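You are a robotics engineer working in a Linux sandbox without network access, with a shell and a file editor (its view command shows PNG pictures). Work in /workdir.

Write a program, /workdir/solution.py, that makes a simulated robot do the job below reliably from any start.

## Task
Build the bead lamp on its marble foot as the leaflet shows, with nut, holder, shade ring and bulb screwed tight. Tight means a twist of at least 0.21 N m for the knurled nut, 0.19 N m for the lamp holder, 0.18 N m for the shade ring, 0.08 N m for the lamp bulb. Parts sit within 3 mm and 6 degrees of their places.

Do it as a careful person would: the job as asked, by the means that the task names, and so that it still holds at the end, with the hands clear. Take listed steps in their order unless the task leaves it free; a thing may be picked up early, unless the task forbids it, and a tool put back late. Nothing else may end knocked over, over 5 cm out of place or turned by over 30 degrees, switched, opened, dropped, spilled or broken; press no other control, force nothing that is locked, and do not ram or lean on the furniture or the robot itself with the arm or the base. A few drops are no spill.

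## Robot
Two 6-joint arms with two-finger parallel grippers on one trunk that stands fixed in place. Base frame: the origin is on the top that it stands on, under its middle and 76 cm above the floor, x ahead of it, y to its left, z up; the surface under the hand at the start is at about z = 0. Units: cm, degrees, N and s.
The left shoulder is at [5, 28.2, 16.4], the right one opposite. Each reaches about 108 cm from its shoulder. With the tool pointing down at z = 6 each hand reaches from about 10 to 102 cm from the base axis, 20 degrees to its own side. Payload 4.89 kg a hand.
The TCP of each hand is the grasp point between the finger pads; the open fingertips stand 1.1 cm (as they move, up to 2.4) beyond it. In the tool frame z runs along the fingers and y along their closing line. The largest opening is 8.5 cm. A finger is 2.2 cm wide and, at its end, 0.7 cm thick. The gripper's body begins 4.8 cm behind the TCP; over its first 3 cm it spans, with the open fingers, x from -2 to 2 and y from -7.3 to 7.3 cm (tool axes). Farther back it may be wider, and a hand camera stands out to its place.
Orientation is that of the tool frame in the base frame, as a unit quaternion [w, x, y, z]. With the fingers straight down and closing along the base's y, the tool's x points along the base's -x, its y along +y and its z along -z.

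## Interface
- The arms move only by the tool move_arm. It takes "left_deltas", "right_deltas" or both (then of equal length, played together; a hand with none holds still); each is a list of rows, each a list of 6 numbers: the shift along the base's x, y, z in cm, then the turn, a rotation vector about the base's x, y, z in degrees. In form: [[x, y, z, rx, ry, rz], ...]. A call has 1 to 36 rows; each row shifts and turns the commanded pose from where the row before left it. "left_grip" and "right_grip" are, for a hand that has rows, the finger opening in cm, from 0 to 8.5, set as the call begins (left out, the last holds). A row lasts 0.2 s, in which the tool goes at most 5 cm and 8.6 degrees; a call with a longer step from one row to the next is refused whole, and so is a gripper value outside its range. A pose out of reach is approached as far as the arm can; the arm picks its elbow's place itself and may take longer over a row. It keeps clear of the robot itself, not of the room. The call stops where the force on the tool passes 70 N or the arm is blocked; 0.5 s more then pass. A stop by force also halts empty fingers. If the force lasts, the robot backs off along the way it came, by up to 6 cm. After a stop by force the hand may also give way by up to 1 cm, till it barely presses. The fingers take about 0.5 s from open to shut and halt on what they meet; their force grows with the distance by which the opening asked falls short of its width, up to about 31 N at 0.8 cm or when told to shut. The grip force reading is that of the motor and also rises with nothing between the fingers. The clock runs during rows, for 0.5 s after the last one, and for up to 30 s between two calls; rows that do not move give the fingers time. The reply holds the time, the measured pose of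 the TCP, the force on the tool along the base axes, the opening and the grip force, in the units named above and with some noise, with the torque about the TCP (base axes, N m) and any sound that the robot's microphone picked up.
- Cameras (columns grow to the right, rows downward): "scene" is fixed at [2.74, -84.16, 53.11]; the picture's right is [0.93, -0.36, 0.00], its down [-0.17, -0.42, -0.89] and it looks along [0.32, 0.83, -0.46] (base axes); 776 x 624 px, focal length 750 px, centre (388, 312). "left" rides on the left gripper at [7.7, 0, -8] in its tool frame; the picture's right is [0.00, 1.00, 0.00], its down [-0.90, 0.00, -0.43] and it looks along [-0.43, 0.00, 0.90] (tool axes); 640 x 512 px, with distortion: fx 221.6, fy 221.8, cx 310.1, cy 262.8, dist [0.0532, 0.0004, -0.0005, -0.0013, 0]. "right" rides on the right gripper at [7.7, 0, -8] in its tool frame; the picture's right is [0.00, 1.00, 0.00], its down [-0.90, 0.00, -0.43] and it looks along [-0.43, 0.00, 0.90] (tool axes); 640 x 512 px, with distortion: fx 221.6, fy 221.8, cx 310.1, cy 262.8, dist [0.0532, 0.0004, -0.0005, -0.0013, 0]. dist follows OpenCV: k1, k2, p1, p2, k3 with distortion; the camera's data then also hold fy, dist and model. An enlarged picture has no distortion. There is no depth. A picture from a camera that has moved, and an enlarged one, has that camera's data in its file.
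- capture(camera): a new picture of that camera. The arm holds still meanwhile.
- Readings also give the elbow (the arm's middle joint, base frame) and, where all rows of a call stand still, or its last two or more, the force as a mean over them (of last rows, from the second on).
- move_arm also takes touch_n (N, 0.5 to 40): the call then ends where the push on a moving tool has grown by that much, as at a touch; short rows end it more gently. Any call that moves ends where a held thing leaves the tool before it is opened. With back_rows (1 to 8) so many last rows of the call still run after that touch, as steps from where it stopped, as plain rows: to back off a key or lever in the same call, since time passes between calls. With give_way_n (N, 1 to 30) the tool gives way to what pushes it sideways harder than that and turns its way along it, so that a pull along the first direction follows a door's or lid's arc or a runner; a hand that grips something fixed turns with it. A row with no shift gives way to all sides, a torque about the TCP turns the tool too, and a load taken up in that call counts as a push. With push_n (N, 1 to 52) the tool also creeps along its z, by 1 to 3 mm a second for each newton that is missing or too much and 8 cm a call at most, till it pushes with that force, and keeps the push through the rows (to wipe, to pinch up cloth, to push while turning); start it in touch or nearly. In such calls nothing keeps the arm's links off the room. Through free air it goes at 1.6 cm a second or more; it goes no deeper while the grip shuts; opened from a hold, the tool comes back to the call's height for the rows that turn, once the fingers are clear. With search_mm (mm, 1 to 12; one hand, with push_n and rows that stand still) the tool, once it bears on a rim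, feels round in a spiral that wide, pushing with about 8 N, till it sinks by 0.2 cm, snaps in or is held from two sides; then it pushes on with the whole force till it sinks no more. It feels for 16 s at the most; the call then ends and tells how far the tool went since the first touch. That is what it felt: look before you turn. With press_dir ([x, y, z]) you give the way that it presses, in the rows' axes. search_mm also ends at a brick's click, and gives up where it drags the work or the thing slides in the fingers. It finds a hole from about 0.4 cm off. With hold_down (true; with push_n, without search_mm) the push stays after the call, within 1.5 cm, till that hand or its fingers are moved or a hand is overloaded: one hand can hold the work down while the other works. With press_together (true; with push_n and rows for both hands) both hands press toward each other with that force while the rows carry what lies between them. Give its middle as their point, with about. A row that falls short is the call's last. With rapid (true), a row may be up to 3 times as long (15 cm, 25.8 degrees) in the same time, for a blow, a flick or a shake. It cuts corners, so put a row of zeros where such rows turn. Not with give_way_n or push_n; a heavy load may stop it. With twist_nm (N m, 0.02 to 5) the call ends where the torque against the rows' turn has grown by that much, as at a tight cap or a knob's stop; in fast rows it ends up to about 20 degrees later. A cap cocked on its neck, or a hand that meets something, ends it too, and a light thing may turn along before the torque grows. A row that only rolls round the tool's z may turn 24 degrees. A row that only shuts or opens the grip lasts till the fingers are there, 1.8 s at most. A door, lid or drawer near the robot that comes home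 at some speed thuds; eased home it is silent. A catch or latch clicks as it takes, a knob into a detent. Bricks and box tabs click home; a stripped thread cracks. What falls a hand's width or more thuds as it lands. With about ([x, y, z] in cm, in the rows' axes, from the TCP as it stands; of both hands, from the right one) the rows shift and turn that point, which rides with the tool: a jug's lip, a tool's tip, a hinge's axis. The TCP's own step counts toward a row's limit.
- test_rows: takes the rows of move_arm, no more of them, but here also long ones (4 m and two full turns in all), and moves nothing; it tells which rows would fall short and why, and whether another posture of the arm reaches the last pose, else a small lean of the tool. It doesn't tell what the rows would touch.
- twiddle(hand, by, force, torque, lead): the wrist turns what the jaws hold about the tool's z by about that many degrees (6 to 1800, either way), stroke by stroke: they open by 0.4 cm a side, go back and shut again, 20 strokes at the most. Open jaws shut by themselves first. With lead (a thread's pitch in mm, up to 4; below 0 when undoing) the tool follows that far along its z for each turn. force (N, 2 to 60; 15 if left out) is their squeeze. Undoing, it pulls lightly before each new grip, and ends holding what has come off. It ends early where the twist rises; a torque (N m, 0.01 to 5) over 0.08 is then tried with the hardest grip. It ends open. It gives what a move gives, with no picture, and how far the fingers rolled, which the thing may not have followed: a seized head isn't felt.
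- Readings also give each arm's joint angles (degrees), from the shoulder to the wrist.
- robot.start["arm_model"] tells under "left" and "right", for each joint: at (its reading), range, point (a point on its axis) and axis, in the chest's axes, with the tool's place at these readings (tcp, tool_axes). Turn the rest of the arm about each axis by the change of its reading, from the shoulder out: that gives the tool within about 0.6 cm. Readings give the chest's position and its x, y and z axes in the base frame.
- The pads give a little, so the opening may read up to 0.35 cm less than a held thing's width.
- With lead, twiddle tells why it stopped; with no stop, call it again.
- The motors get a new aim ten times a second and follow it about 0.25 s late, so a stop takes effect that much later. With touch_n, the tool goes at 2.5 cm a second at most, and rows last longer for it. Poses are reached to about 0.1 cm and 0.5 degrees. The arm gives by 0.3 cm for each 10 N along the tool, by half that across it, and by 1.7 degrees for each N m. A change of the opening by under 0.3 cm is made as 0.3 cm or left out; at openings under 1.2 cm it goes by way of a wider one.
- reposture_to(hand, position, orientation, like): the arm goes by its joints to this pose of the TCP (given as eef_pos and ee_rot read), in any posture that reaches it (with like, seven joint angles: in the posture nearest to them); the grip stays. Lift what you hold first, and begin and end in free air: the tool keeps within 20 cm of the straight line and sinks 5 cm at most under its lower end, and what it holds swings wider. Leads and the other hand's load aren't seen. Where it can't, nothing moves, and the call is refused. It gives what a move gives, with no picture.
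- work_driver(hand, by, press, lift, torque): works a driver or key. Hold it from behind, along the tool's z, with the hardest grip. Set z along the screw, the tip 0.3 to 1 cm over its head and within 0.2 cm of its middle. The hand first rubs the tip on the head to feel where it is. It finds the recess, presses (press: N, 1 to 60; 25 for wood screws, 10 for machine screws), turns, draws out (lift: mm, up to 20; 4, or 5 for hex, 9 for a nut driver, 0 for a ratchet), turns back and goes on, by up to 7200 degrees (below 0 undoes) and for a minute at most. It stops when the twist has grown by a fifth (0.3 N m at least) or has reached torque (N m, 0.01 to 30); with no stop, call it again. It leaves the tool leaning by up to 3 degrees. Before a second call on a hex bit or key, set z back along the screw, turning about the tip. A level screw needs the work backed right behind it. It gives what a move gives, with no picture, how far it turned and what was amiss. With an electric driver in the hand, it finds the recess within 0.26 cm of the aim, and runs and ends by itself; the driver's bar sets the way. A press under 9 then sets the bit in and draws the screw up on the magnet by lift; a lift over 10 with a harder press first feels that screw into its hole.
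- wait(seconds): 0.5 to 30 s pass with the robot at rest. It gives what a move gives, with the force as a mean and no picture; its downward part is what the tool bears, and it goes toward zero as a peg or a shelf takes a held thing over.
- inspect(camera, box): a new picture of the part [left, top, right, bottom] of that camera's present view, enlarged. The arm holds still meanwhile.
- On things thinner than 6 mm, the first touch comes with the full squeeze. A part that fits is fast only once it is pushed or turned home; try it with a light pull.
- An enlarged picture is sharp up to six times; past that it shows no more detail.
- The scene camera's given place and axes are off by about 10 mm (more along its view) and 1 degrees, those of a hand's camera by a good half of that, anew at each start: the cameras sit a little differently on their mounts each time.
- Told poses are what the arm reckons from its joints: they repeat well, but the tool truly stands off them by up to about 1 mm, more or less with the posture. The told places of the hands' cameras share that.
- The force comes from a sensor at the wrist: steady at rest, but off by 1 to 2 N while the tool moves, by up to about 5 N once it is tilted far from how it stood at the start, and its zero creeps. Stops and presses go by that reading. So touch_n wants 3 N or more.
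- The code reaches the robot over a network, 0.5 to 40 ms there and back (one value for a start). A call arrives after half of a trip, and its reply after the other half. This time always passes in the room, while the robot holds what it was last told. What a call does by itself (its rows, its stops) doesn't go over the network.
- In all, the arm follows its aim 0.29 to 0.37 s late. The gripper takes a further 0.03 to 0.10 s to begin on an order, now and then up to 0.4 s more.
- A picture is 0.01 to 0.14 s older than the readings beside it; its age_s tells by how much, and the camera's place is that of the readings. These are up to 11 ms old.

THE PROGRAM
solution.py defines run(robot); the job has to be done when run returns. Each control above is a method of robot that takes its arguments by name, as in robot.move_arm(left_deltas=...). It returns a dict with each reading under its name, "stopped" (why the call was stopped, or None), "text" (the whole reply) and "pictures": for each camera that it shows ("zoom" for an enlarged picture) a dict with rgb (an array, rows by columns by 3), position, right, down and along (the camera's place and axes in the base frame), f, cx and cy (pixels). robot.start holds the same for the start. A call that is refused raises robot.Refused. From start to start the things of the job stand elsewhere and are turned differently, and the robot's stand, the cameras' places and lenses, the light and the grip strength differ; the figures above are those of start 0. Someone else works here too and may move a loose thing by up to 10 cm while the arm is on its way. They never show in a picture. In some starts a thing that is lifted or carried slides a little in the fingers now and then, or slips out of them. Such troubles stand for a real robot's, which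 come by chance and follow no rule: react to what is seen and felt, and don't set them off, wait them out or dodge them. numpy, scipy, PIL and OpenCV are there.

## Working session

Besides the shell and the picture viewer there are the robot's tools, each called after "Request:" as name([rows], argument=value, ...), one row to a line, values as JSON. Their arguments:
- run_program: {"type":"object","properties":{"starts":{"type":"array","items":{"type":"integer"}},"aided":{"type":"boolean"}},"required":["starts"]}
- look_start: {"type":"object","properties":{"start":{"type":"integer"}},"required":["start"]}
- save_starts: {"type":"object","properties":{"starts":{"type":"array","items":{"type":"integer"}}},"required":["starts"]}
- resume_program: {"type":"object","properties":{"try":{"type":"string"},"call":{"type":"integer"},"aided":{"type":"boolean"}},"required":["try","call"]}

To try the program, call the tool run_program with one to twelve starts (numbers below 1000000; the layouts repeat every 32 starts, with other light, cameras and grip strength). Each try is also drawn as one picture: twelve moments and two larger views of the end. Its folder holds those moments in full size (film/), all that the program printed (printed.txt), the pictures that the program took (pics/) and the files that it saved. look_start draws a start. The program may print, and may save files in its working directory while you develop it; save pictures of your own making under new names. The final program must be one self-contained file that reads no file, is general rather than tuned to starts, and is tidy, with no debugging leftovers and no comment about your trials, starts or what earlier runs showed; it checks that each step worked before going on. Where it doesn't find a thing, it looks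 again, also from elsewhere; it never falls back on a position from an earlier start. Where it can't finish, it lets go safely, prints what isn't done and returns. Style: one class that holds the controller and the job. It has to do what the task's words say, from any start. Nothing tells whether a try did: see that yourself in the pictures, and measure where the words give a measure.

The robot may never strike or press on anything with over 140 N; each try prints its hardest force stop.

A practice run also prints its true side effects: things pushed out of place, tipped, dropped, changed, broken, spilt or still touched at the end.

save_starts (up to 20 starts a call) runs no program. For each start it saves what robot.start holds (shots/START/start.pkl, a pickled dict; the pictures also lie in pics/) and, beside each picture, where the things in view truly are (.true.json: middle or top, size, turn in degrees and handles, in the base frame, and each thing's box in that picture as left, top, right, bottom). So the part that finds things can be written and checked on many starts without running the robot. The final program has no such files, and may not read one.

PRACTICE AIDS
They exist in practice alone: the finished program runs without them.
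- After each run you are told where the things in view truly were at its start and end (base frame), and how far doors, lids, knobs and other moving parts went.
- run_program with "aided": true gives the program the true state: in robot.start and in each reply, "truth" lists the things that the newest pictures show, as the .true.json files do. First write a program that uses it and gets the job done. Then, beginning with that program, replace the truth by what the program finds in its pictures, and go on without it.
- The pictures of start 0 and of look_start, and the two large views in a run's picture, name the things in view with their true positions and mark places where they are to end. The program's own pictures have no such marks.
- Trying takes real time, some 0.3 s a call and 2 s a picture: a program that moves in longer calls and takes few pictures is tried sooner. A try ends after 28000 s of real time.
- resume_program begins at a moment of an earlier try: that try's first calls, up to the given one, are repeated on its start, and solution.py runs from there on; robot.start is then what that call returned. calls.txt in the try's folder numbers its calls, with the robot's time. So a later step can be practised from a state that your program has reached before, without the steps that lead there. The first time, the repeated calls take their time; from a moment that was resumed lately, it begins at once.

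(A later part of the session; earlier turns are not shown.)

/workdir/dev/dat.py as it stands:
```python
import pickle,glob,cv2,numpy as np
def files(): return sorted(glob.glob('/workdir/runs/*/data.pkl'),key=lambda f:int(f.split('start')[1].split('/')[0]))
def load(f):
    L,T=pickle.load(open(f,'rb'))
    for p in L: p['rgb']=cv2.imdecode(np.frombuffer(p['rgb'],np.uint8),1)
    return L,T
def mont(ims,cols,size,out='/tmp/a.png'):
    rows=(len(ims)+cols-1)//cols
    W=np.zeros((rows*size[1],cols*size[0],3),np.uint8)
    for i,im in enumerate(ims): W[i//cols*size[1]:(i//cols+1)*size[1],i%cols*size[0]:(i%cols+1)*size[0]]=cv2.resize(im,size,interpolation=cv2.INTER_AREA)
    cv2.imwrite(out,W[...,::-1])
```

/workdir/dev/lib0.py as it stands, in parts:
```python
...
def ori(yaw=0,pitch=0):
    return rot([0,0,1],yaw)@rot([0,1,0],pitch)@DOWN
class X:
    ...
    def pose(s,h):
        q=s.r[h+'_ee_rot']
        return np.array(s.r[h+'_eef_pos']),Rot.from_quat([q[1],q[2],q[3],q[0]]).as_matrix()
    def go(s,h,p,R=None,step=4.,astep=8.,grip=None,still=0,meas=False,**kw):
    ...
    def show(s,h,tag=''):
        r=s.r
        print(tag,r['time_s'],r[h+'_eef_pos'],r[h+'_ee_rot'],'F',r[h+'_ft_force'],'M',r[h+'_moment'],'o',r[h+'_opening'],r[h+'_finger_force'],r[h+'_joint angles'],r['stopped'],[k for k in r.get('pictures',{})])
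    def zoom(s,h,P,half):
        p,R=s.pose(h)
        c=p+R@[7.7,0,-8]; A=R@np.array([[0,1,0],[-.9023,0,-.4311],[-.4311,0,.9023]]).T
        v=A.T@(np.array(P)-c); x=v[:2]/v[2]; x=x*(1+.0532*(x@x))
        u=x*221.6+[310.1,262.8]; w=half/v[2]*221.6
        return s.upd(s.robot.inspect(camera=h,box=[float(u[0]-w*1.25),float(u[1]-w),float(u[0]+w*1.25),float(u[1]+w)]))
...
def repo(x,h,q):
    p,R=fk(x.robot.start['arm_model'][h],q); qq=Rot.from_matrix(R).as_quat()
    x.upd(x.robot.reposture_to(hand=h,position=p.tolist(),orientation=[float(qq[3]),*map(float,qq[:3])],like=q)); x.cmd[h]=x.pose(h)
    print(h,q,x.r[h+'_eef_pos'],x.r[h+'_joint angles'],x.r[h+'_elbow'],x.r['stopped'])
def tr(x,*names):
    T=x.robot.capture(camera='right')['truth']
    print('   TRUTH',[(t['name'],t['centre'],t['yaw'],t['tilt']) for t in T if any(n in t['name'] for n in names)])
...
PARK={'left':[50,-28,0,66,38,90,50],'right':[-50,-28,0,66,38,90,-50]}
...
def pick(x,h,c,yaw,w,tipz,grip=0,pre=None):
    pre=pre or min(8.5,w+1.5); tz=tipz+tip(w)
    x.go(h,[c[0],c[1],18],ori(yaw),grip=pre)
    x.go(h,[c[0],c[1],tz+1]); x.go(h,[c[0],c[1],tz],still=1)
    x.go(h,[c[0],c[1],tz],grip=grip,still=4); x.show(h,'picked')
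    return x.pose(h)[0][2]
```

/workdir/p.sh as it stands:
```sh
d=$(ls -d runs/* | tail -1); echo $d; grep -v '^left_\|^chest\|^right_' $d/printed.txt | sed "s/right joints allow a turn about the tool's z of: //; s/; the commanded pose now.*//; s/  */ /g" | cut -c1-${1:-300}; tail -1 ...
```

```bash
cd /workdir; bash p.sh 420
```

```text
runs/018_start5
left [50, -28, 0, 66, 38, 90, 50] [4.8, 22.55, 60.6] [50.4, -28.0, 0.0, 66.0, 38.1, 90.2, 50.3] [-7.29, 56.91, 53.88] None
picked t11.6 p[22.9, 20.59, 4.39] F[0.7, -0.7, -0.4] M[0.09, 0.11, 0.04] o2.73/38.9 j6 -26.7 | [200.0, -140.0]
pre t20.7 p[36.81, 17.32, 19.94] F[-0.3, -0.5, -0.1] M[0.03, 0.04, 0.06] o0.0/31.7 j6 -32.1 | 
above t23.4 p[33.61, 5.64, 4.53] F[-0.5, -0.2, -0.6] M[-0.03, 0.04, 0.08] o0.0/31.3 j6 -5.6 | 
hold t25.2 p[33.6, 5.7, 3.74] F[-3.4, 2.8, 17.3] M[0.06, 0.2, -0.04] o0.0/31.2 j6 -6.0 | 
want [33.67214704 5.69412756 3.97788889]
down t28.8 p[32.29, 0.2, 16.52] F[2.3, -0.1, -1.1] M[0.01, 0.04, 0.02] o2.73/38.7 j6 42.4 | [130.0, -210.0] stopped in row 6 (right hand): the force on the tool changed by as much as was asked
 TRUTH [('lamp holder', [32.2, 0.2, 14.5], 178.0, 0), ('lamp foot', [32.2, 0.2, 6.6], -93.0, 0)]
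tw 92 t90.6 p[32.25, 0.21, 16.21] F[0.3, -0.1, -0.9] M[0.02, 0.06, 0.03] o4.11/0.0 j6 152.8 | fingers rolled: 1010.0 strokes: 7
 left F [-3.5, -1.0, 20.3] [-0.09, 0.18, 0.0]
 TRUTH [('lamp holder', [32.2, 0.2, 14.1], -113.0, 0), ('lamp foot', [32.2, 0.2, 6.6], -94.0, 0)]
tw 36 t114.2 p[32.11, 0.42, 16.32] F[0.9, -0.1, -0.7] M[0.0, 0.14, 0.03] o4.05/0.0 j6 23.7 | fingers rolled: 111.0 strokes: 3 stopped: the twist at the wrist rose to the torque asked for
 left F [-0.7, 1.8, 19.5] [-0.04, 0.28, 0.02]
 TRUTH [('lamp holder', [31.8, 0.3, 14.1], -178.0, 0), ('lamp foot', [31.8, 0.3, 6.6], -100.0, 0)]
grip t115.7 p[32.11, 0.42, 16.33] F[1.4, -0.4, 0.0] M[0.02, 0.2, 0.01] o2.67/39.3 j6 23.8 | [150.0, -190.0]
probe t116.9 p[32.11, 0.41, 16.33] F[1.0, 0.0, -1.1] M[-0.05, 0.12, 0.3] o2.67/39.2 j6 24.9 | [150.0, -200.0]
 TRUTH [('lamp holder', [31.8, 0.3, 14.1], -179.0, 0), ('lamp foot', [31.8, 0.3, 6.6], -100.0, 0)]
open t118.3 p[32.11, 0.41, 16.33] F[0.9, -0.2, -0.7] M[0.02, 0.14, 0.04] o3.63/0.0 j6 25.4 | [150.0, -200.0]
holder [31.8, 0.3, 14.1]
right [-50, -28, 0, 66, 38, 90, -50] [25.38, -44.24, 60.58] [-50.2, -28.1, 0.0, 66.1, 38.0, 89.8, -50.4] [-6.31, -26.2, 53.9] None
picked t135.2 p[27.26, -24.7, 18.32] F[0.1, 0.6, 0.1] M[-0.1, 0.0, 0.01] o0.0/31.3 j6 1.6 | 
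 TRUTH [('shade dish', [23.0, -29.3, 1.4], -93.0, 0)]
down t148.2 p[36.07, 4.93, 45.31] F[-0.1, 0.2, 0.4] M[-0.04, -0.02, 0.01] o0.0/31.2 j6 -25.0 | 
 TRUTH [('shade dish', [23.0, -29.3, 1.4], -93.0, 0), ('lamp foot', [31.8, 0.3, 6.6], -100.0, 0)]
 TRUTH [('shade dish', [23.0, -29.3, 1.4], -93.0, 0)]
picked t162.1 p[21.62, -11.19, 3.72] F[0.4, -0.1, -0.4] M[0.03, 0.05, 0.01] o3.99/38.1 j6 40.7 | [130.0, -210.0]
pre t167.9 p[36.41, 17.43, 19.96] F[0.2, -0.1, -0.1] M[0.0, 0.1, 0.0] o0.0/31.3 j6 -32.4 | 
above t170.5 p[33.18, 5.76, 4.45] F[0.0, -0.2, -0.5] M[-0.03, 0.09, 0.03] o0.0/31.2 j6 -5.8 | 
hold t172.3 p[33.2, 5.75, 3.74] F[-4.9, 0.2, 17.6] M[-0.1, 0.21, 0.03] o0.0/31.2 j6 -6.3 | 
want [33.27214704 5.79412756 3.97788889]
down t178.2 p[31.81, 0.29, 17.39] F[2.2, 0.0, 0.3] M[-0.08, 0.1, 0.0] o3.99/38.0 j6 43.4 | [130.0, -210.0] stopped in row 17 (right hand): the force on the tool changed by as much as was asked
 TRUTH [('shade ring', [31.8, 0.3, 15.3], -93.0, 0), ('lamp foot', [31.8, 0.3, 6.6], -100.0, 0)]
tw 96 t242.7 p[31.84, 0.3, 16.88] F[0.7, 0.4, 0.0] M[-0.08, 0.09, 0.0] o5.88/0.0 j6 153.5 | fingers rolled: 1010.0 strokes: 7
 left F [-3.3, 1.2, 20.7] [-0.07, 0.3, 0.0]
 TRUTH [('shade ring', [31.8, 0.3, 14.7], -23.0, 0), ('lamp foot', [31.8, 0.3, 6.6], -101.0, 0)]
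tw 43 t267.5 p[31.74, 0.24, 16.93] F[0.8, -0.3, 0.1] M[0.07, 0.11, 0.01] o5.88/0.1 j6 76.0 | fingers rolled: 87.0 strokes: 3 stopped: the twist at the wrist rose to the torque asked for
 left F [-1.1, 2.4, 19.6] [-0.07, 0.22, 0.04]
 TRUTH [('shade ring', [31.5, 0.5, 14.7], -109.0, 0), ('lamp foot', [31.5, 0.5, 6.6], -106.0, 0)]
grip t269.1 p[31.74, 0.24, 16.95] F[1.1, -0.6, 0.4] M[0.11, 0.13, 0.0] o3.87/38.5 j6 76.0 | [100.0, -250.0]
probe t270.4 p[31.73, 0.24, 16.95] F[0.6, -0.7, -0.1] M[0.06, 0.17, 0.43] o3.87/39.1 j6 76.8 | [90.0, -250.0]
 TRUTH [('shade ring', [31.5, 0.5, 14.7], -109.0, 0), ('lamp foot', [31.5, 0.5, 6.6], -106.0, 0)]
open t271.8 p[31.81, 0.23, 16.95] F[1.2, -0.2, -0.3] M[0.02, 0.18, 0.0] o4.89/0.0 j6 77.2 | [90.0, -250.0]
picked t278.7 p[28.95, -10.13, 5.32] F[1.0, 0.3, 0.0] M[-0.04, 0.15, 0.01] o3.15/18.3 j6 34.4 | [140.0, -210.0] stopped in row 5 (right hand): the held thing left the tool; the commanded pose is now the measured one
down t288.9 p[31.75, 0.29, 18.04] F[1.3, 0.4, -0.4] M[-0.06, 0.18, 0.02] o2.88/0.0 j6 42.9 | [130.0, -210.0]
 TRUTH [('lamp bulb', [29.0, -10.1, 3.6], -97.0, 0), ('lamp foot', [31.5, 0.5, 6.6], -106.0, 0)]
tw 4 t291.3 p[31.75, 0.29, 18.05] F[1.1, 0.2, -0.3] M[-0.03, 0.16, 0.0] o0.0/31.0 j6 42.9 | fingers rolled: 0.0 strokes: 0 stopped: the jaws are shut, and hold nothing
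 left F [-1.2, 2.4, 19.4] [-0.09, 0.21, 0.05]
 TRUTH [('lamp bulb', [29.0, -10.1, 3.6], -97.0, 0), ('lamp foot', [31.5, 0.5, 6.6], -106.0, 0)]
grip t292.8 p[31.74, 0.29, 18.05] F[0.9, -0.2, -0.2] M[0.03, 0.13, 0.0] o2.88/0.0 j6 42.9 | [130.0, -210.0]
probe t294.0 p[31.75, 0.28, 18.06] F[1.1, 0.0, -0.6] M[0.01, 0.15, 0.01] o2.88/0.0 j6 44.5 | [130.0, -220.0]
probe t295.2 p[31.75, 0.28, 18.07] F[0.7, -0.1, -0.3] M[0.01, 0.11, 0.02] o2.88/0.1 j6 45.8 | [130.0, -220.0]
probe t296.4 p[31.74, 0.28, 18.07] F[1.5, -0.2, -0.3] M[0.03, 0.19, -0.02] o2.88/0.0 j6 47.5 | [120.0, -220.0]
probe t297.7 p[31.74, 0.28, 18.07] F[0.9, -0.1, 0.3] M[0.03, 0.12, 0.01] o2.88/0.1 j6 49.0 | [120.0, -220.0]
probe t298.9 p[31.74, 0.28, 18.07] F[0.8, 0.3, -0.5] M[-0.04, 0.1, 0.0] o2.88/0.1 j6 50.6 | [120.0, -220.0]
probe t300.1 p[31.75, 0.27, 18.07] F[1.6, 0.2, -0.8] M[-0.01, 0.22, -0.01] o2.88/0.1 j6 51.9 | [120.0, -220.0]
probe t301.3 p[31.75, 0.29, 18.06] F[1.0, 0.3, -0.6] M[-0.02, 0.15, 0.02] o2.88/0.1 j6 53.6 | [120.0, -220.0]
probe t302.6 p[31.75, 0.28, 18.07] F[1.2, -0.2, -0.5] M[0.05, 0.18, 0.02] o2.88/0.0 j6 54.9 | [120.0, -230.0]
probe t303.8 p[31.74, 0.29, 17.98] F[0.9, -0.3, -0.6] M[0.04, 0.12, 0.0] o2.88/0.1 j6 56.4 | [110.0, -230.0]
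probe t305.0 p[31.74, 0.29, 17.99] F[1.3, 0.0, -0.1] M[-0.01, 0.19, -0.01] o2.88/0.0 j6 57.9 | [110.0, -230.0]
probe t306.2 p[31.75, 0.29, 18.0] F[1.1, 0.6, -0.2] M[-0.07, 0.14, 0.0] o2.88/0.0 j6 59.5 | [110.0, -230.0]
probe t307.5 p[31.74, 0.29, 18.01] F[1.4, 0.4, -0.1] M[-0.03, 0.18, 0.02] o2.88/0.0 j6 61.0 | [110.0, -230.0]
 TRUTH [('lamp bulb', [29.0, -10.1, 3.6], -97.0, 0), ('lamp foot', [31.5, 0.5, 6.6], -106.0, 0)]
open t308.9 p[31.74, 0.29, 18.01] F[1.4, 0.5, 0.3] M[-0.05, 0.19, 0.02] o3.87/0.1 j6 61.1 | [110.0, -230.0]
picked t319.5 p[35.23, -33.96, 6.54] F[0.1, 0.6, 3.3] M[-0.03, 0.1, 0.05] o7.35/17.1 j6 -10.7 | [180.0, -160.0]
down t330.8 p[31.83, 0.31, 18.96] F[1.0, 0.1, 0.0] M[-0.01, 0.14, 0.03] o7.35/17.3 j6 42.9 | [130.0, -210.0]
 TRUTH [('shade dish', [23.0, -29.3, 1.4], -93.0, 0), ('opal shade', [31.8, 0.3, 16.9], -146.0, 0), ('shade lid', [35.9, -19.0, 2.2], -93.0, 0), ('shade ring', [31.5, 0.5, 14.7], -109.0, 0), ('lamp foot', [31.5, 0.5, 6.6], -106.0, 0)]
picked t339.8 p[35.88, -19.04, 4.55] F[1.1, -0.3, 0.7] M[0.05, 0.13, 0.01] o1.59/39.3 j6 16.6 | [150.0, -190.0]
down t350.3 p[31.8, 0.32, 23.17] F[1.1, 0.3, -0.4] M[-0.04, 0.15, -0.01] o1.59/38.7 j6 42.9 | [130.0, -210.0]
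 TRUTH [('shade lid', [31.9, 0.4, 20.8], -93.0, 0), ('lamp foot', [31.5, 0.5, 6.6], -106.0, 0), ('sugar bowl lid', [51.5, 5.8, 7.6], 87.0, 0)]
 TRUTH [('lamp collar', [36.7, -9.8, 1.4], -93.0, 0), ('oak bead', [22.6, -18.6, 2.1], -33.0, 0), ('lamp spacer', [22.6, 14.8, 1.3], -93.0, 0), ('teal bead', [22.2, 8.6, 1.9], -93.0, 0), ('lamp spacer', [21.9, 2.1, 1.3], -93.0, 0), ('red bead', [23.2, 26.7, 1.7], -93.0, 0), ('shade dish', [23.0, -29.3, 1.4], -93.0, 0), ('opal shade', [31.8, 0.3, 5.5], -148.0, 0), ('shade lid', [31.9, 0.3, 17.0], -94.0, 0), ('knurled 
 
143 353.2 s capture
```

```bash
cd /workdir; cat dev/e4.py; ls runs/018_start5/pics | tr '\n' ' '; sed -n 84,100p runs/018_start5/calls.txt | cut -c1-200
```

```text
def grid(x,h,xs,ys,sg):
    print('   ',xs)
    for y in ys:
        line=''
        for xx in xs:
            for yaw in (-120,-90,-60,-30,0,30,60,90,120,150,180):
                ok='every row' in trows(x,h,([28,sg*5,20],ori(sg*yaw/2)),([28,y-sg*8,13],ori(sg*yaw)),([xx,y,9],ori(sg*yaw)),([xx,y,2.4],ori(sg*yaw)))['text']
                line+='#' if ok else '.'
            line+=' '
        print(y,line)
def run(robot):
    x=X(robot)
    x.go('right',[35,-15,30],ori(0))
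    for q in ([0,-20,0,80,60,90,0],[35,-30,0,75,45,90,35],[70,-25,0,55,30,90,70]):
        try: repo(x,'left',q)
        except robot.Refused as e: print(e); continue
        grid(x,'right',[13,16,19,22],[18,24,30,35],1)
    repo(x,'left',[0,-20,0,80,60,90,0])
    print('own'); grid(x,'right',[17,20,23,26,30],[-14,-20,-26,-32,-38,-44],-1)
    x.go('left',[35,15,30],ori(0))
    for q in ([0,-20,0,80,60,90,0],[70,-25,0,55,30,90,70]):
        try: repo(x,'right',q)
        except robot.Refused as e: print(e); continue
        grid(x,'left',[17,20,23,26,30],[-14,-20,-26,-32,-38,-44],-1)
    print(' '*1500)
000_left.json 000_left.png 000_right.json 000_right.png 000_scene.json 000_scene.png 011_zoom.json 011_zoom.png 019_scene.json 019_scene.png 020_left.json 020_left.png 024_right.json 024_right.png 027_right.json 027_right.png 030_right.json 030_right.png 033_right.json 033_right.png 036_zoom.json 036_zoom.png 040_right.json 040_right.png 051_zoom.json 051_zoom.png 054_zoom.json 054_zoom.png 055_right.json 055_right.png 060_right.json 060_right.png 063_zoom.json 063_zoom.png 064_right.json 064_right.png 074_zoom.json 074_zoom.png 085_right.json 085_right.png 088_right.json 088_right.png 091_right.json 091_right.png 094_right.json 094_right.png 097_zoom.json 097_zoom.png 104_zoom.json 104_zoom.png 109_right.json 109_right.png 111_right.json 111_right.png 126_right.json 126_right.png 129_zoom.json 129_zoom.png 139_zoom.json 139_zoom.png 143_right.json 143_right.png 147_zoom.json 147_zoom.png 154_zoom.json 154_zoom.png 159_right.json 159_right.png 162_zoom.json 162_zoom.png 163_right.json 163_right.png 84 275.9 s move_arm
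85 277.0 s move_arm
86 278.7 s move_arm
87 280.1 s move_arm
88 281.4 s move_arm
89 281.4 s inspect
90 282.2 s move_arm
91 283.2 s move_arm
92 288.9 s move_arm
93 288.9 s capture
94 291.3 s twiddle
95 291.3 s capture
96 292.8 s move_arm
97 294.0 s move_arm
98 295.2 s move_arm
99 296.4 s move_arm
100 297.7 s move_arm
```

View /workdir/runs/018_start5/film.png

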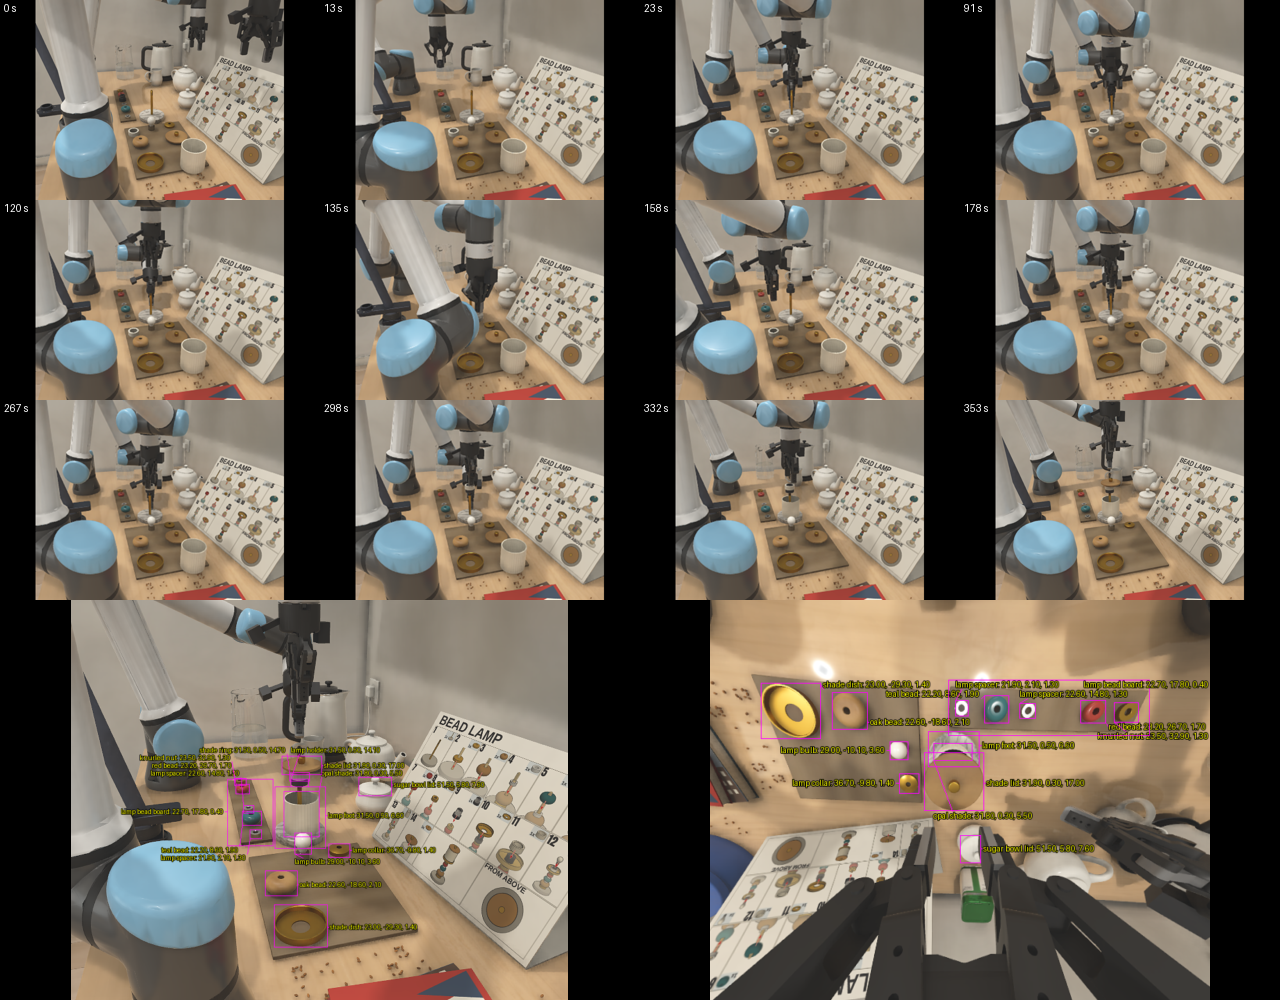

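```bash
cd /workdir; cut -c1-200 runs/010_start4/printed.txt | tail -28; python - <<'EOF'
import cv2,numpy as np
ims=[cv2.imread(f'runs/018_start5/pics/{n}.png') for n in ('011_zoom','020_left','036_zoom','074_zoom','097_zoom','104_zoom')]
ims=[cv2.resize(i,(533,427)) for i in ims]
cv2.imwrite('/tmp/a.png',np.vstack([np.hstack(ims[:3]),np.hstack(ims[3:])]))
EOF
```

```text
30 .......###. .#..#..#### .##.####### .########## 
35 ........... ........... ........### .##.####### 
left [0, -20, 0, 80, 60, 90, 0] [35.42, 28.57, 51.68] [0.0, -20.0, 0.0, 80.0, 60.0, 89.9, 0.0] [-8.51, 41.29, 56.29] None
own
    [17, 20, 23, 26, 30]
-14 #########.. #########.. #########.. #########.. #########.. 
-20 ........... #########.. #########.. #########.. #########.. 
-26 ........... ........... ........... ##########. ##########. 
-32 ........... ........... ........... ........... ##########. 
-38 ........... ........... ........... ........... ........... 
-44 ........... ........... ........... ........... ........... 
right [0, -20, 0, 80, 60, 90, 0] [35.42, -28.55, 51.7] [-0.1, -20.1, 0.0, 80.1, 60.1, 89.8, -0.1] [-8.59, -41.3, 56.3] None
    [17, 20, 23, 26, 30]
-14 .#.######## .########## .########## .########## ########### 
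-20 ..........# .#...###### .########## .########## .########## 
-26 ........... ..#.....#.. .##..###### .########## .########## 
-32 ........... .........## .###..##### .########## .########## 
-38 ........... .........## .##..###### .########## .########## 
-44 ........... ........... ........... .########## .########## 
right [70, -25, 0, 55, 30, 90, 70] [-2.6, -26.47, 64.72] [70.1, -24.9, 0.0, 54.9, 30.0, 90.0, 70.1] [-0.79, -58.6, 54.9] None
    [17, 20, 23, 26, 30]
-14 .########## .########## .########## .########## ########### 
-20 .########## .########## .########## .########## .########## 
-26 .########## .########## .########## .########## .########## 
-32 ....#...### .##.##.#### .########## .########## .########## 
-38 ........... .........## .###.###### .########## .########## 
-44 ........... ........... ........... .########## .########## 
                                                                                                                                                                                                        
```

View /tmp/a.png

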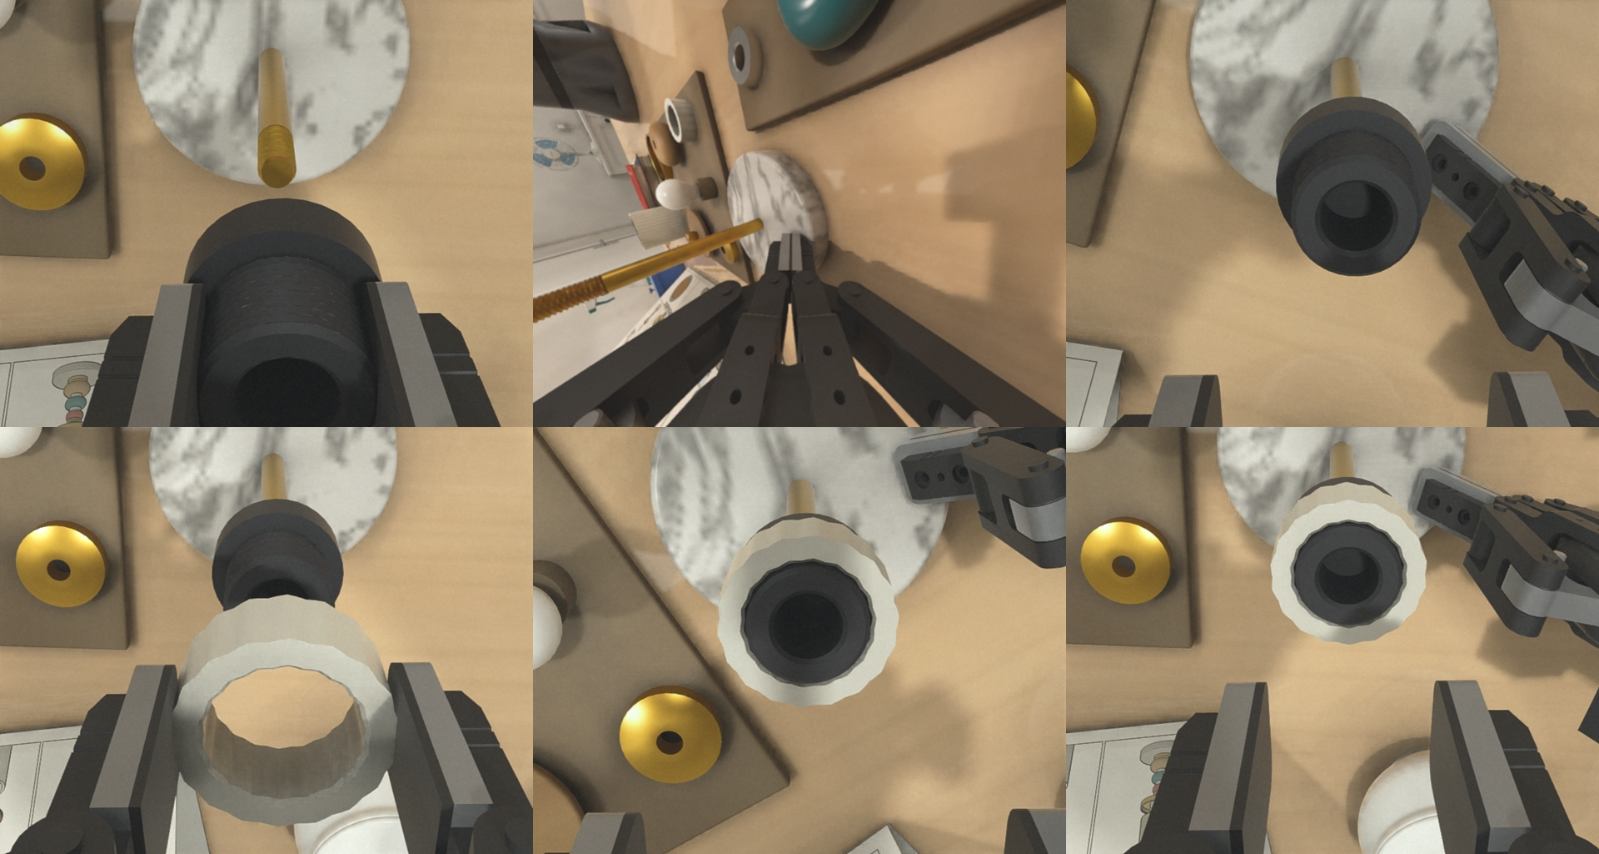

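```bash
cd /workdir
sed -i "s/^PARK=.*/PARK={'left':[60,-27,0,62,35,90,60],'right':[60,-27,0,62,35,90,60]}/" dev/lib0.py
cat > dev/e9.py <<'EOF'
def run(robot):
    x=X(robot); h='right'
    N={t['name']:t['centre'] for t in robot.start['truth']}
    p=x.pose(h)[0]; x.go(h,[p[0]-6,p[1],35],ori(0),step=5)
    x.go(h,[35,-25,32],ori(0))
    c=N['lamp bulb']
    for tipz,g in ((3.0,2.9),(3.0,2.6),(3.6,2.9),(3.6,0),(2.7,0)):
        z=pick(x,h,c,0,3.2,tipz,grip=g); x.zoom(h,[c[0],c[1],4],3.5)
        x.go(h,[c[0],c[1],z+1],step=.3,still=2); x.show(h,'lift'); tr(x,'bulb')
        x.go(h,[c[0],c[1],z+.05],step=.3); x.go(h,x.cmd[h][0],grip=4.7,still=3)
    x.go(h,[c[0],c[1],25]); x.go(h,[35,-25,32],ori(0)); repo(x,'right',PARK['right'])
    h='left'
    p=x.pose(h)[0]; x.go(h,[p[0]-6,p[1],35],ori(0),step=5)
    x.go(h,[35,20,32],ori(0)); x.go(h,[33,-10,25],ori(-60))
    c=np.array(N['shade dish']); d=ori(-60)[:,1]*4.0
    z=pick(x,h,c+d,-60,.4,.8+.45,pre=2.5)
    x.zoom(h,c,6)
    x.go(h,[*(c+d)[:2],z+5],still=2); x.show(h,'lift'); x.zoom(h,c+[0,0,5],6); print([t for t in robot.capture(camera=h)['truth'] if 'dish' in t['name']])
    x.go(h,[*(c+d)[:2],z+.1]); x.go(h,x.cmd[h][0],grip=2.5,still=3); x.go(h,[*(c+d)[:2],z+5])
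    z=pick(x,h,c,-60,8.3,.8+.15,pre=8.5)
    x.go(h,[*c[:2],z+5],still=2); x.show(h,'lift'); x.zoom(h,c+[0,0,5],6); print([t for t in robot.capture(camera=h)['truth'] if 'dish' in t['name']])
    x.go(h,[*c[:2],z+.1]); x.go(h,x.cmd[h][0],grip=8.5,still=3); x.go(h,[*c[:2],z+5])
    print(' '*1500)
EOF
cat dev/lib0.py dev/e9.py > solution.py
```

```text
(no output)
```

Request:
run_program(starts=[5,37], aided=true)

```text
start 5: the program ran to its end; ended at 88 s after 74 calls; force stops 0; side effects: none; picture: runs/019_start5/film.png
truly, at the start (base frame, cm): lamp collar middle [36.7, -9.8, 1.4], turned -93.0 degrees; oak bead middle [22.5, -18.6, 2.1], turned -33.0 degrees; lamp spacer middle [22.6, 14.8, 1.3], turned -93.0 degrees; teal bead middle [22.2, 8.6, 1.9], turned -93.0 degrees; lamp spacer middle [21.9, 2.1, 1.3], turned -93.0 degrees; red bead middle [23.2, 26.7, 1.7], turned -93.0 degrees; shade dish middle [23.0, -29.3, 1.4], turned -93.0 degrees; opal shade middle [35.2, -34.0, 4.5], turned -145.0 degrees; shade lid middle [35.9, -19.0, 2.2], turned -93.0 degrees; knurled nut middle [23.5, 32.9, 1.3], turned -93.0 degrees; lamp holder middle [22.9, 20.6, 2.4], turned -93.0 degrees; shade ring middle [21.6, -11.2, 1.6], turned -93.0 degrees; lamp bulb middle [29.0, -10.1, 3.6], turned -93.0 degrees; teapot lid middle [59.5, 25.7, 12.9], turned 107.0 degrees; teapot middle [59.6, 25.4, 5.9], turned 107.0 degrees; lid middle [66.6, 6.0, 10.7], turned 87.0 degrees
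truly, at the end (base frame, cm): lamp collar middle [36.7, -9.8, 1.4], turned -93.0 degrees; oak bead middle [22.5, -18.6, 2.1], turned -33.0 degrees; lamp spacer middle [22.6, 14.8, 1.3], turned -93.0 degrees; teal bead middle [22.2, 8.6, 1.9], turned -93.0 degrees; lamp spacer middle [21.9, 2.1, 1.3], turned -93.0 degrees; red bead middle [23.2, 26.7, 1.7], turned -93.0 degrees; shade dish middle [23.1, -29.4, 1.4], turned -92.0 degrees; opal shade middle [35.2, -34.0, 4.5], turned -145.0 degrees; shade lid middle [35.9, -19.0, 2.2], turned -93.0 degrees; knurled nut middle [23.5, 32.9, 1.3], turned -93.0 degrees; lamp holder middle [22.9, 20.6, 2.4], turned -93.0 degrees; shade ring middle [21.6, -11.2, 1.6], turned -93.0 degrees; lamp bulb middle [29.0, -10.1, 3.6], turned -96.0 degrees; lamp shade board middle [29.6, -20.7, 1.2], turned -93.0 degrees; poetry book middle [30.5, -52.2, 3.3], turned 82.0 degrees; travel book middle [30.5, -52.2, 1.2], turned 95.0 degrees
truly, parts that move: kettle lid turns from 0 (shut) to 82 (open) degrees: -0 at the start, -0 to -0 on the way, -0 at the end
40.0, -210.0]
lift t52.1 p[29.0, -10.12, 6.11] F[0.1, 0.1, -0.4] M[-0.04, 0.03, 0.02] o3.09/38.6 j6 34.3 | right joints allow a turn about the tool's z of: [140.0, -210.0]
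   TRUTH [('lamp bulb', [28.9, -10.1, 4.6], -96.0, 1)]
right [60, -27, 0, 62, 35, 90, 60] [1.01, -23.91, 62.22] [59.9, -27.1, 0.0, 62.0, 35.1, 90.0, 59.9] [-4.31, -58.41, 54.2] None
picked t71.5 p[26.48, -27.33, 3.6] F[-0.1, 0.2, 0.3] M[-0.01, -0.06, 0.02] o0.36/34.9 j6 3.0 | 
lift t72.9 p[26.48, -27.28, 8.54] F[-0.1, -0.1, -1.1] M[0.02, -0.04, -0.02] o0.36/35.1 j6 3.0 | 
[{'name': 'shade dish', 'centre': [23.1, -29.3, 6.3], 'size': [8.3, 8.3, 1.2], 'yaw': -92.0, 'tilt': 0, 'foot_top_z': [5.7, 7.0]}]
picked t82.5 p[23.07, -29.3, 2.16] F[-0.4, 1.6, 3.8] M[-0.07, -0.05, 0.04] o8.16/38.4 j6 6.4 | 
lift t83.9 p[23.02, -29.32, 7.08] F[0.1, -0.3, -1.4] M[0.05, 0.0, -0.01] o8.16/38.4 j6 6.4 | 
[{'name': 'shade dish', 'centre': [23.1, -29.4, 6.3], 'size': [8.3, 8.3, 1.2], 'yaw': -92.0, 'tilt': 0, 'foot_top_z': [5.7, 6.9]}]

start 37: the program ran to its end; ended at 87 s after 74 calls; force stops 0; side effects: none; picture: runs/019_start37/film.png
truly, at the start (base frame, cm): lamp collar middle [36.7, -9.8, 1.4], turned -93.0 degrees; oak bead middle [22.5, -18.6, 2.1], turned -33.0 degrees; lamp spacer middle [22.6, 14.8, 1.3], turned -93.0 degrees; teal bead middle [22.2, 8.6, 1.9], turned -93.0 degrees; lamp spacer middle [21.9, 2.1, 1.3], turned -93.0 degrees; red bead middle [23.2, 26.7, 1.7], turned -93.0 degrees; shade dish middle [23.0, -29.3, 1.4], turned -93.0 degrees; opal shade middle [35.2, -34.0, 4.5], turned -145.0 degrees; shade lid middle [35.9, -19.0, 2.2], turned -93.0 degrees; knurled nut middle [23.5, 32.9, 1.3], turned -93.0 degrees; lamp holder middle [22.9, 20.6, 2.4], turned -93.0 degrees; shade ring middle [21.6, -11.2, 1.6], turned -93.0 degrees; lamp bulb middle [29.0, -10.1, 3.6], turned -93.0 degrees; teapot lid middle [59.5, 25.7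, 12.9], turned 107.0 degrees; leaflet middle [58.0, -24.8, 13.3], turned -84.0 degrees; teapot middle [59.6, 25.4, 5.9], turned 107.0 degrees
truly, at the end (base frame, cm): lamp collar middle [36.7, -9.8, 1.4], turned -93.0 degrees; oak bead middle [22.5, -18.6, 2.1], turned -33.0 degrees; lamp spacer middle [22.6, 14.8, 1.3], turned -93.0 degrees; teal bead middle [22.2, 8.6, 1.9], turned -93.0 degrees; lamp spacer middle [21.9, 2.1, 1.3], turned -93.0 degrees; red bead middle [23.2, 26.7, 1.7], turned -93.0 degrees; shade dish middle [23.0, -29.3, 1.4], turned -93.0 degrees; opal shade middle [35.2, -34.0, 4.5], turned -145.0 degrees; shade lid middle [35.9, -19.0, 2.2], turned -93.0 degrees; knurled nut middle [23.5, 32.9, 1.3], turned -93.0 degrees; lamp holder middle [22.9, 20.6, 2.4], turned -93.0 degrees; shade ring middle [21.6, -11.2, 1.6], turned -93.0 degrees; lamp bulb middle [29.0, -10.0, 3.6], turned -94.0 degrees; lamp shade board middle [29.7, -20.6, 1.2], turned -93.0 degrees; poetry book middle [30.5, -52.2, 3.3], turned 82.0 degrees; travel book middle [30.5, -52.2, 1.2], turned 95.0 degrees
0.0, -210.0]
lift t52.0 p[28.98, -10.09, 6.11] F[-0.1, 0.2, -1.1] M[-0.04, -0.01, 0.0] o3.04/40.5 j6 34.4 | right joints allow a turn about the tool's z of: [140.0, -210.0]
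   TRUTH [('lamp bulb', [29.0, -10.1, 4.6], -94.0, 1)]
right [60, -27, 0, 62, 35, 90, 60] [0.99, -23.86, 62.17] [60.4, -27.0, 0.0, 62.1, 35.2, 90.2, 60.4] [-4.08, -58.4, 54.3] None
picked t71.0 p[26.5, -27.34, 3.64] F[-0.7, 0.7, 0.4] M[-0.07, -0.13, -0.02] o0.37/36.8 j6 3.0 | 
lift t72.4 p[26.49, -27.32, 8.61] F[0.2, 0.1, -0.9] M[0.01, -0.01, -0.01] o0.37/37.1 j6 3.0 | 
[{'name': 'shade dish', 'centre': [23.1, -29.3, 6.4], 'size': [8.3, 8.3, 1.2], 'yaw': -93.0, 'tilt': 0, 'foot_top_z': [5.8, 7.0]}]
picked t81.8 p[23.03, -29.34, 2.17] F[0.0, 2.5, 4.9] M[-0.13, -0.14, 0.04] o8.17/40.5 j6 6.2 | 
lift t83.2 p[23.02, -29.3, 7.1] F[-0.1, 0.1, -0.7] M[-0.01, -0.03, -0.02] o8.17/40.1 j6 6.2 | 
[{'name': 'shade dish', 'centre': [23.0, -29.3, 6.3], 'size': [8.3, 8.3, 1.2], 'yaw': -93.0, 'tilt': 0, 'foot_top_z': [5.7, 6.9]}]
```

```bash
cd /workdir; for d in runs/019*; do grep -v '^left_\|^chest\|^right_' $d/printed.txt | sed "s/right joints allow a turn about the tool's z of: //; s/; the commanded pose now.*//; s/  */ /g" | cut -c1-260; done
```

```text
picked t8.7 p[28.95, -10.13, 5.35] F[-0.3, 0.4, 0.5] M[-0.08, -0.02, 0.0] o3.08/24.0 j6 34.4 | [140.0, -210.0] stopped in row 5 (right hand): the held thing left the tool; the commanded pose is now the measured one
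lift t9.6 p[28.96, -10.13, 5.93] F[-0.2, 0.3, -0.4] M[-0.04, -0.05, -0.01] o3.08/17.3 j6 34.4 | [140.0, -210.0] stopped in row 3 (right hand): the held thing left the tool; the commanded pose is now the measured one
 TRUTH [('lamp bulb', [29.0, -10.1, 3.8], -93.0, 0)]
picked t18.6 p[29.02, -10.11, 5.36] F[-0.6, 0.0, 1.7] M[-0.09, 0.01, 0.01] o3.04/21.7 j6 34.2 | [140.0, -210.0]
lift t20.4 p[29.02, -10.1, 6.31] F[0.0, 0.0, -0.5] M[0.0, -0.01, 0.01] o3.04/21.8 j6 34.2 | [140.0, -210.0]
 TRUTH [('lamp bulb', [28.9, -10.1, 4.6], -93.0, 1)]
picked t29.3 p[29.01, -10.17, 5.89] F[-0.8, 0.7, 0.4] M[-0.09, -0.12, 0.01] o3.15/13.2 j6 34.1 | [140.0, -210.0] stopped in row 5 (right hand): the held thing left the tool; the commanded pose is now the measured one
lift t31.1 p[29.02, -10.08, 6.88] F[-0.3, 0.3, -0.7] M[-0.05, -0.06, 0.0] o3.08/17.4 j6 34.2 | [140.0, -210.0]
 TRUTH [('lamp bulb', [28.9, -10.1, 4.6], -94.0, 1)]
picked t39.8 p[28.96, -10.1, 5.98] F[-0.4, 0.6, 0.1] M[-0.08, -0.09, 0.0] o3.08/40.9 j6 34.4 | [140.0, -210.0]
lift t41.7 p[28.97, -10.08, 7.03] F[0.3, 0.6, -1.3] M[-0.1, 0.02, 0.01] o3.08/40.9 j6 34.4 | [140.0, -210.0]
 TRUTH [('lamp bulb', [28.9, -10.1, 4.7], -94.0, 1)]
picked t50.1 p[28.98, -10.11, 5.1] F[-0.2, 0.3, -0.3] M[-0.05, -0.04, 0.01] o3.04/40.3 j6 34.4 | [140.0, -210.0]
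lift t52.0 p[28.98, -10.09, 6.11] F[-0.1, 0.2, -1.1] M[-0.04, -0.01, 0.0] o3.04/40.5 j6 34.4 | [140.0, -210.0]
 TRUTH [('lamp bulb', [29.0, -10.1, 4.6], -94.0, 1)]
right [60, -27, 0, 62, 35, 90, 60] [0.99, -23.86, 62.17] [60.4, -27.0, 0.0, 62.1, 35.2, 90.2, 60.4] [-4.08, -58.4, 54.3] None
picked t71.0 p[26.5, -27.34, 3.64] F[-0.7, 0.7, 0.4] M[-0.07, -0.13, -0.02] o0.37/36.8 j6 3.0 | 
lift t72.4 p[26.49, -27.32, 8.61] F[0.2, 0.1, -0.9] M[0.01, -0.01, -0.01] o0.37/37.1 j6 3.0 | 
[{'name': 'shade dish', 'centre': [23.1, -29.3, 6.4], 'size': [8.3, 8.3, 1.2], 'yaw': -93.0, 'tilt': 0, 'foot_top_z': [5.8, 7.0]}]
picked t81.8 p[23.03, -29.34, 2.17] F[0.0, 2.5, 4.9] M[-0.13, -0.14, 0.04] o8.17/40.5 j6 6.2 | 
lift t83.2 p[23.02, -29.3, 7.1] F[-0.1, 0.1, -0.7] M[-0.01, -0.03, -0.02] o8.17/40.1 j6 6.2 | 
[{'name': 'shade dish', 'centre': [23.0, -29.3, 6.3], 'size': [8.3, 8.3, 1.2], 'yaw': -93.0, 'tilt': 0, 'foot_top_z': [5.7, 6.9]}]
 
picked t8.4 p[28.97, -10.12, 5.38] F[0.5, -0.6, 1.6] M[0.05, 0.14, 0.02] o3.15/5.9 j6 34.4 | [140.0, -210.0] stopped in row 5 (right hand): the held thing left the tool; the commanded pose is now the measured one
lift t10.0 p[29.05, -10.15, 6.4] F[0.6, 0.1, -0.3] M[-0.01, 0.05, 0.0] o3.15/6.9 j6 34.3 | [140.0, -210.0] stopped in row 6 (right hand): the held thing left the tool; the commanded pose is now the measured one
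 TRUTH [('lamp bulb', [29.0, -10.2, 3.6], -94.0, 1)]
picked t19.0 p[29.02, -10.09, 5.38] F[0.4, -0.3, -0.1] M[0.04, 0.07, 0.02] o3.15/22.2 j6 34.4 | [140.0, -210.0]
lift t20.9 p[28.98, -10.1, 6.41] F[0.4, -0.2, -0.9] M[0.02, 0.05, 0.0] o3.15/22.4 j6 34.4 | [140.0, -210.0]
 TRUTH [('lamp bulb', [29.0, -10.1, 4.6], -94.0, 1)]
picked t29.6 p[29.01, -10.11, 5.96] F[0.0, -0.1, -0.4] M[0.02, 0.0, 0.02] o3.15/17.6 j6 34.2 | [140.0, -210.0]
lift t31.5 p[28.99, -10.15, 6.99] F[0.6, -0.4, -1.1] M[0.04, 0.09, 0.01] o3.15/17.7 j6 34.2 | [140.0, -210.0]
 TRUTH [('lamp bulb', [28.9, -10.1, 4.7], -95.0, 1)]
picked t39.8 p[29.03, -10.1, 5.94] F[0.3, 0.1, 0.1] M[-0.02, 0.04, 0.05] o3.09/38.9 j6 34.2 | [140.0, -210.0]
lift t41.7 p[29.0, -10.1, 6.97] F[0.2, -0.4, -0.8] M[0.07, 0.01, 0.02] o3.09/39.0 j6 34.2 | [140.0, -210.0]
 TRUTH [('lamp bulb', [28.9, -10.1, 4.6], -96.0, 1)]
picked t50.3 p[28.99, -10.13, 5.1] F[-0.4, 0.1, 2.6] M[-0.07, 0.03, 0.03] o3.09/39.2 j6 34.2 | [140.0, -210.0]
lift t52.1 p[29.0, -10.12, 6.11] F[0.1, 0.1, -0.4] M[-0.04, 0.03, 0.02] o3.09/38.6 j6 34.3 | [140.0, -210.0]
 TRUTH [('lamp bulb', [28.9, -10.1, 4.6], -96.0, 1)]
right [60, -27, 0, 62, 35, 90, 60] [1.01, -23.91, 62.22] [59.9, -27.1, 0.0, 62.0, 35.1, 90.0, 59.9] [-4.31, -58.41, 54.2] None
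picked t71.5 p[26.48, -27.33, 3.6] F[-0.1, 0.2, 0.3] M[-0.01, -0.06, 0.02] o0.36/34.9 j6 3.0 | 
lift t72.9 p[26.48, -27.28, 8.54] F[-0.1, -0.1, -1.1] M[0.02, -0.04, -0.02] o0.36/35.1 j6 3.0 | 
[{'name': 'shade dish', 'centre': [23.1, -29.3, 6.3], 'size': [8.3, 8.3, 1.2], 'yaw': -92.0, 'tilt': 0, 'foot_top_z': [5.7, 7.0]}]
picked t82.5 p[23.07, -29.3, 2.16] F[-0.4, 1.6, 3.8] M[-0.07, -0.05, 0.04] o8.16/38.4 j6 6.4 | 
lift t83.9 p[23.02, -29.32, 7.08] F[0.1, -0.3, -1.4] M[0.05, 0.0, -0.01] o8.16/38.4 j6 6.4 | 
[{'name': 'shade dish', 'centre': [23.1, -29.4, 6.3], 'size': [8.3, 8.3, 1.2], 'yaw': -92.0, 'tilt': 0, 'foot_top_z': [5.7, 6.9]}]
 
```

```bash
cd /workdir
cd dev; python - <<'EOF'
from dat import *
ims=[]
for f in files():
    L,T=load(f)
    ims+=[p['rgb'] for p in L if p['tag']=='survey']
mont(ims[:9],3,(640,512))
EOF
```

```text
(no output)
```

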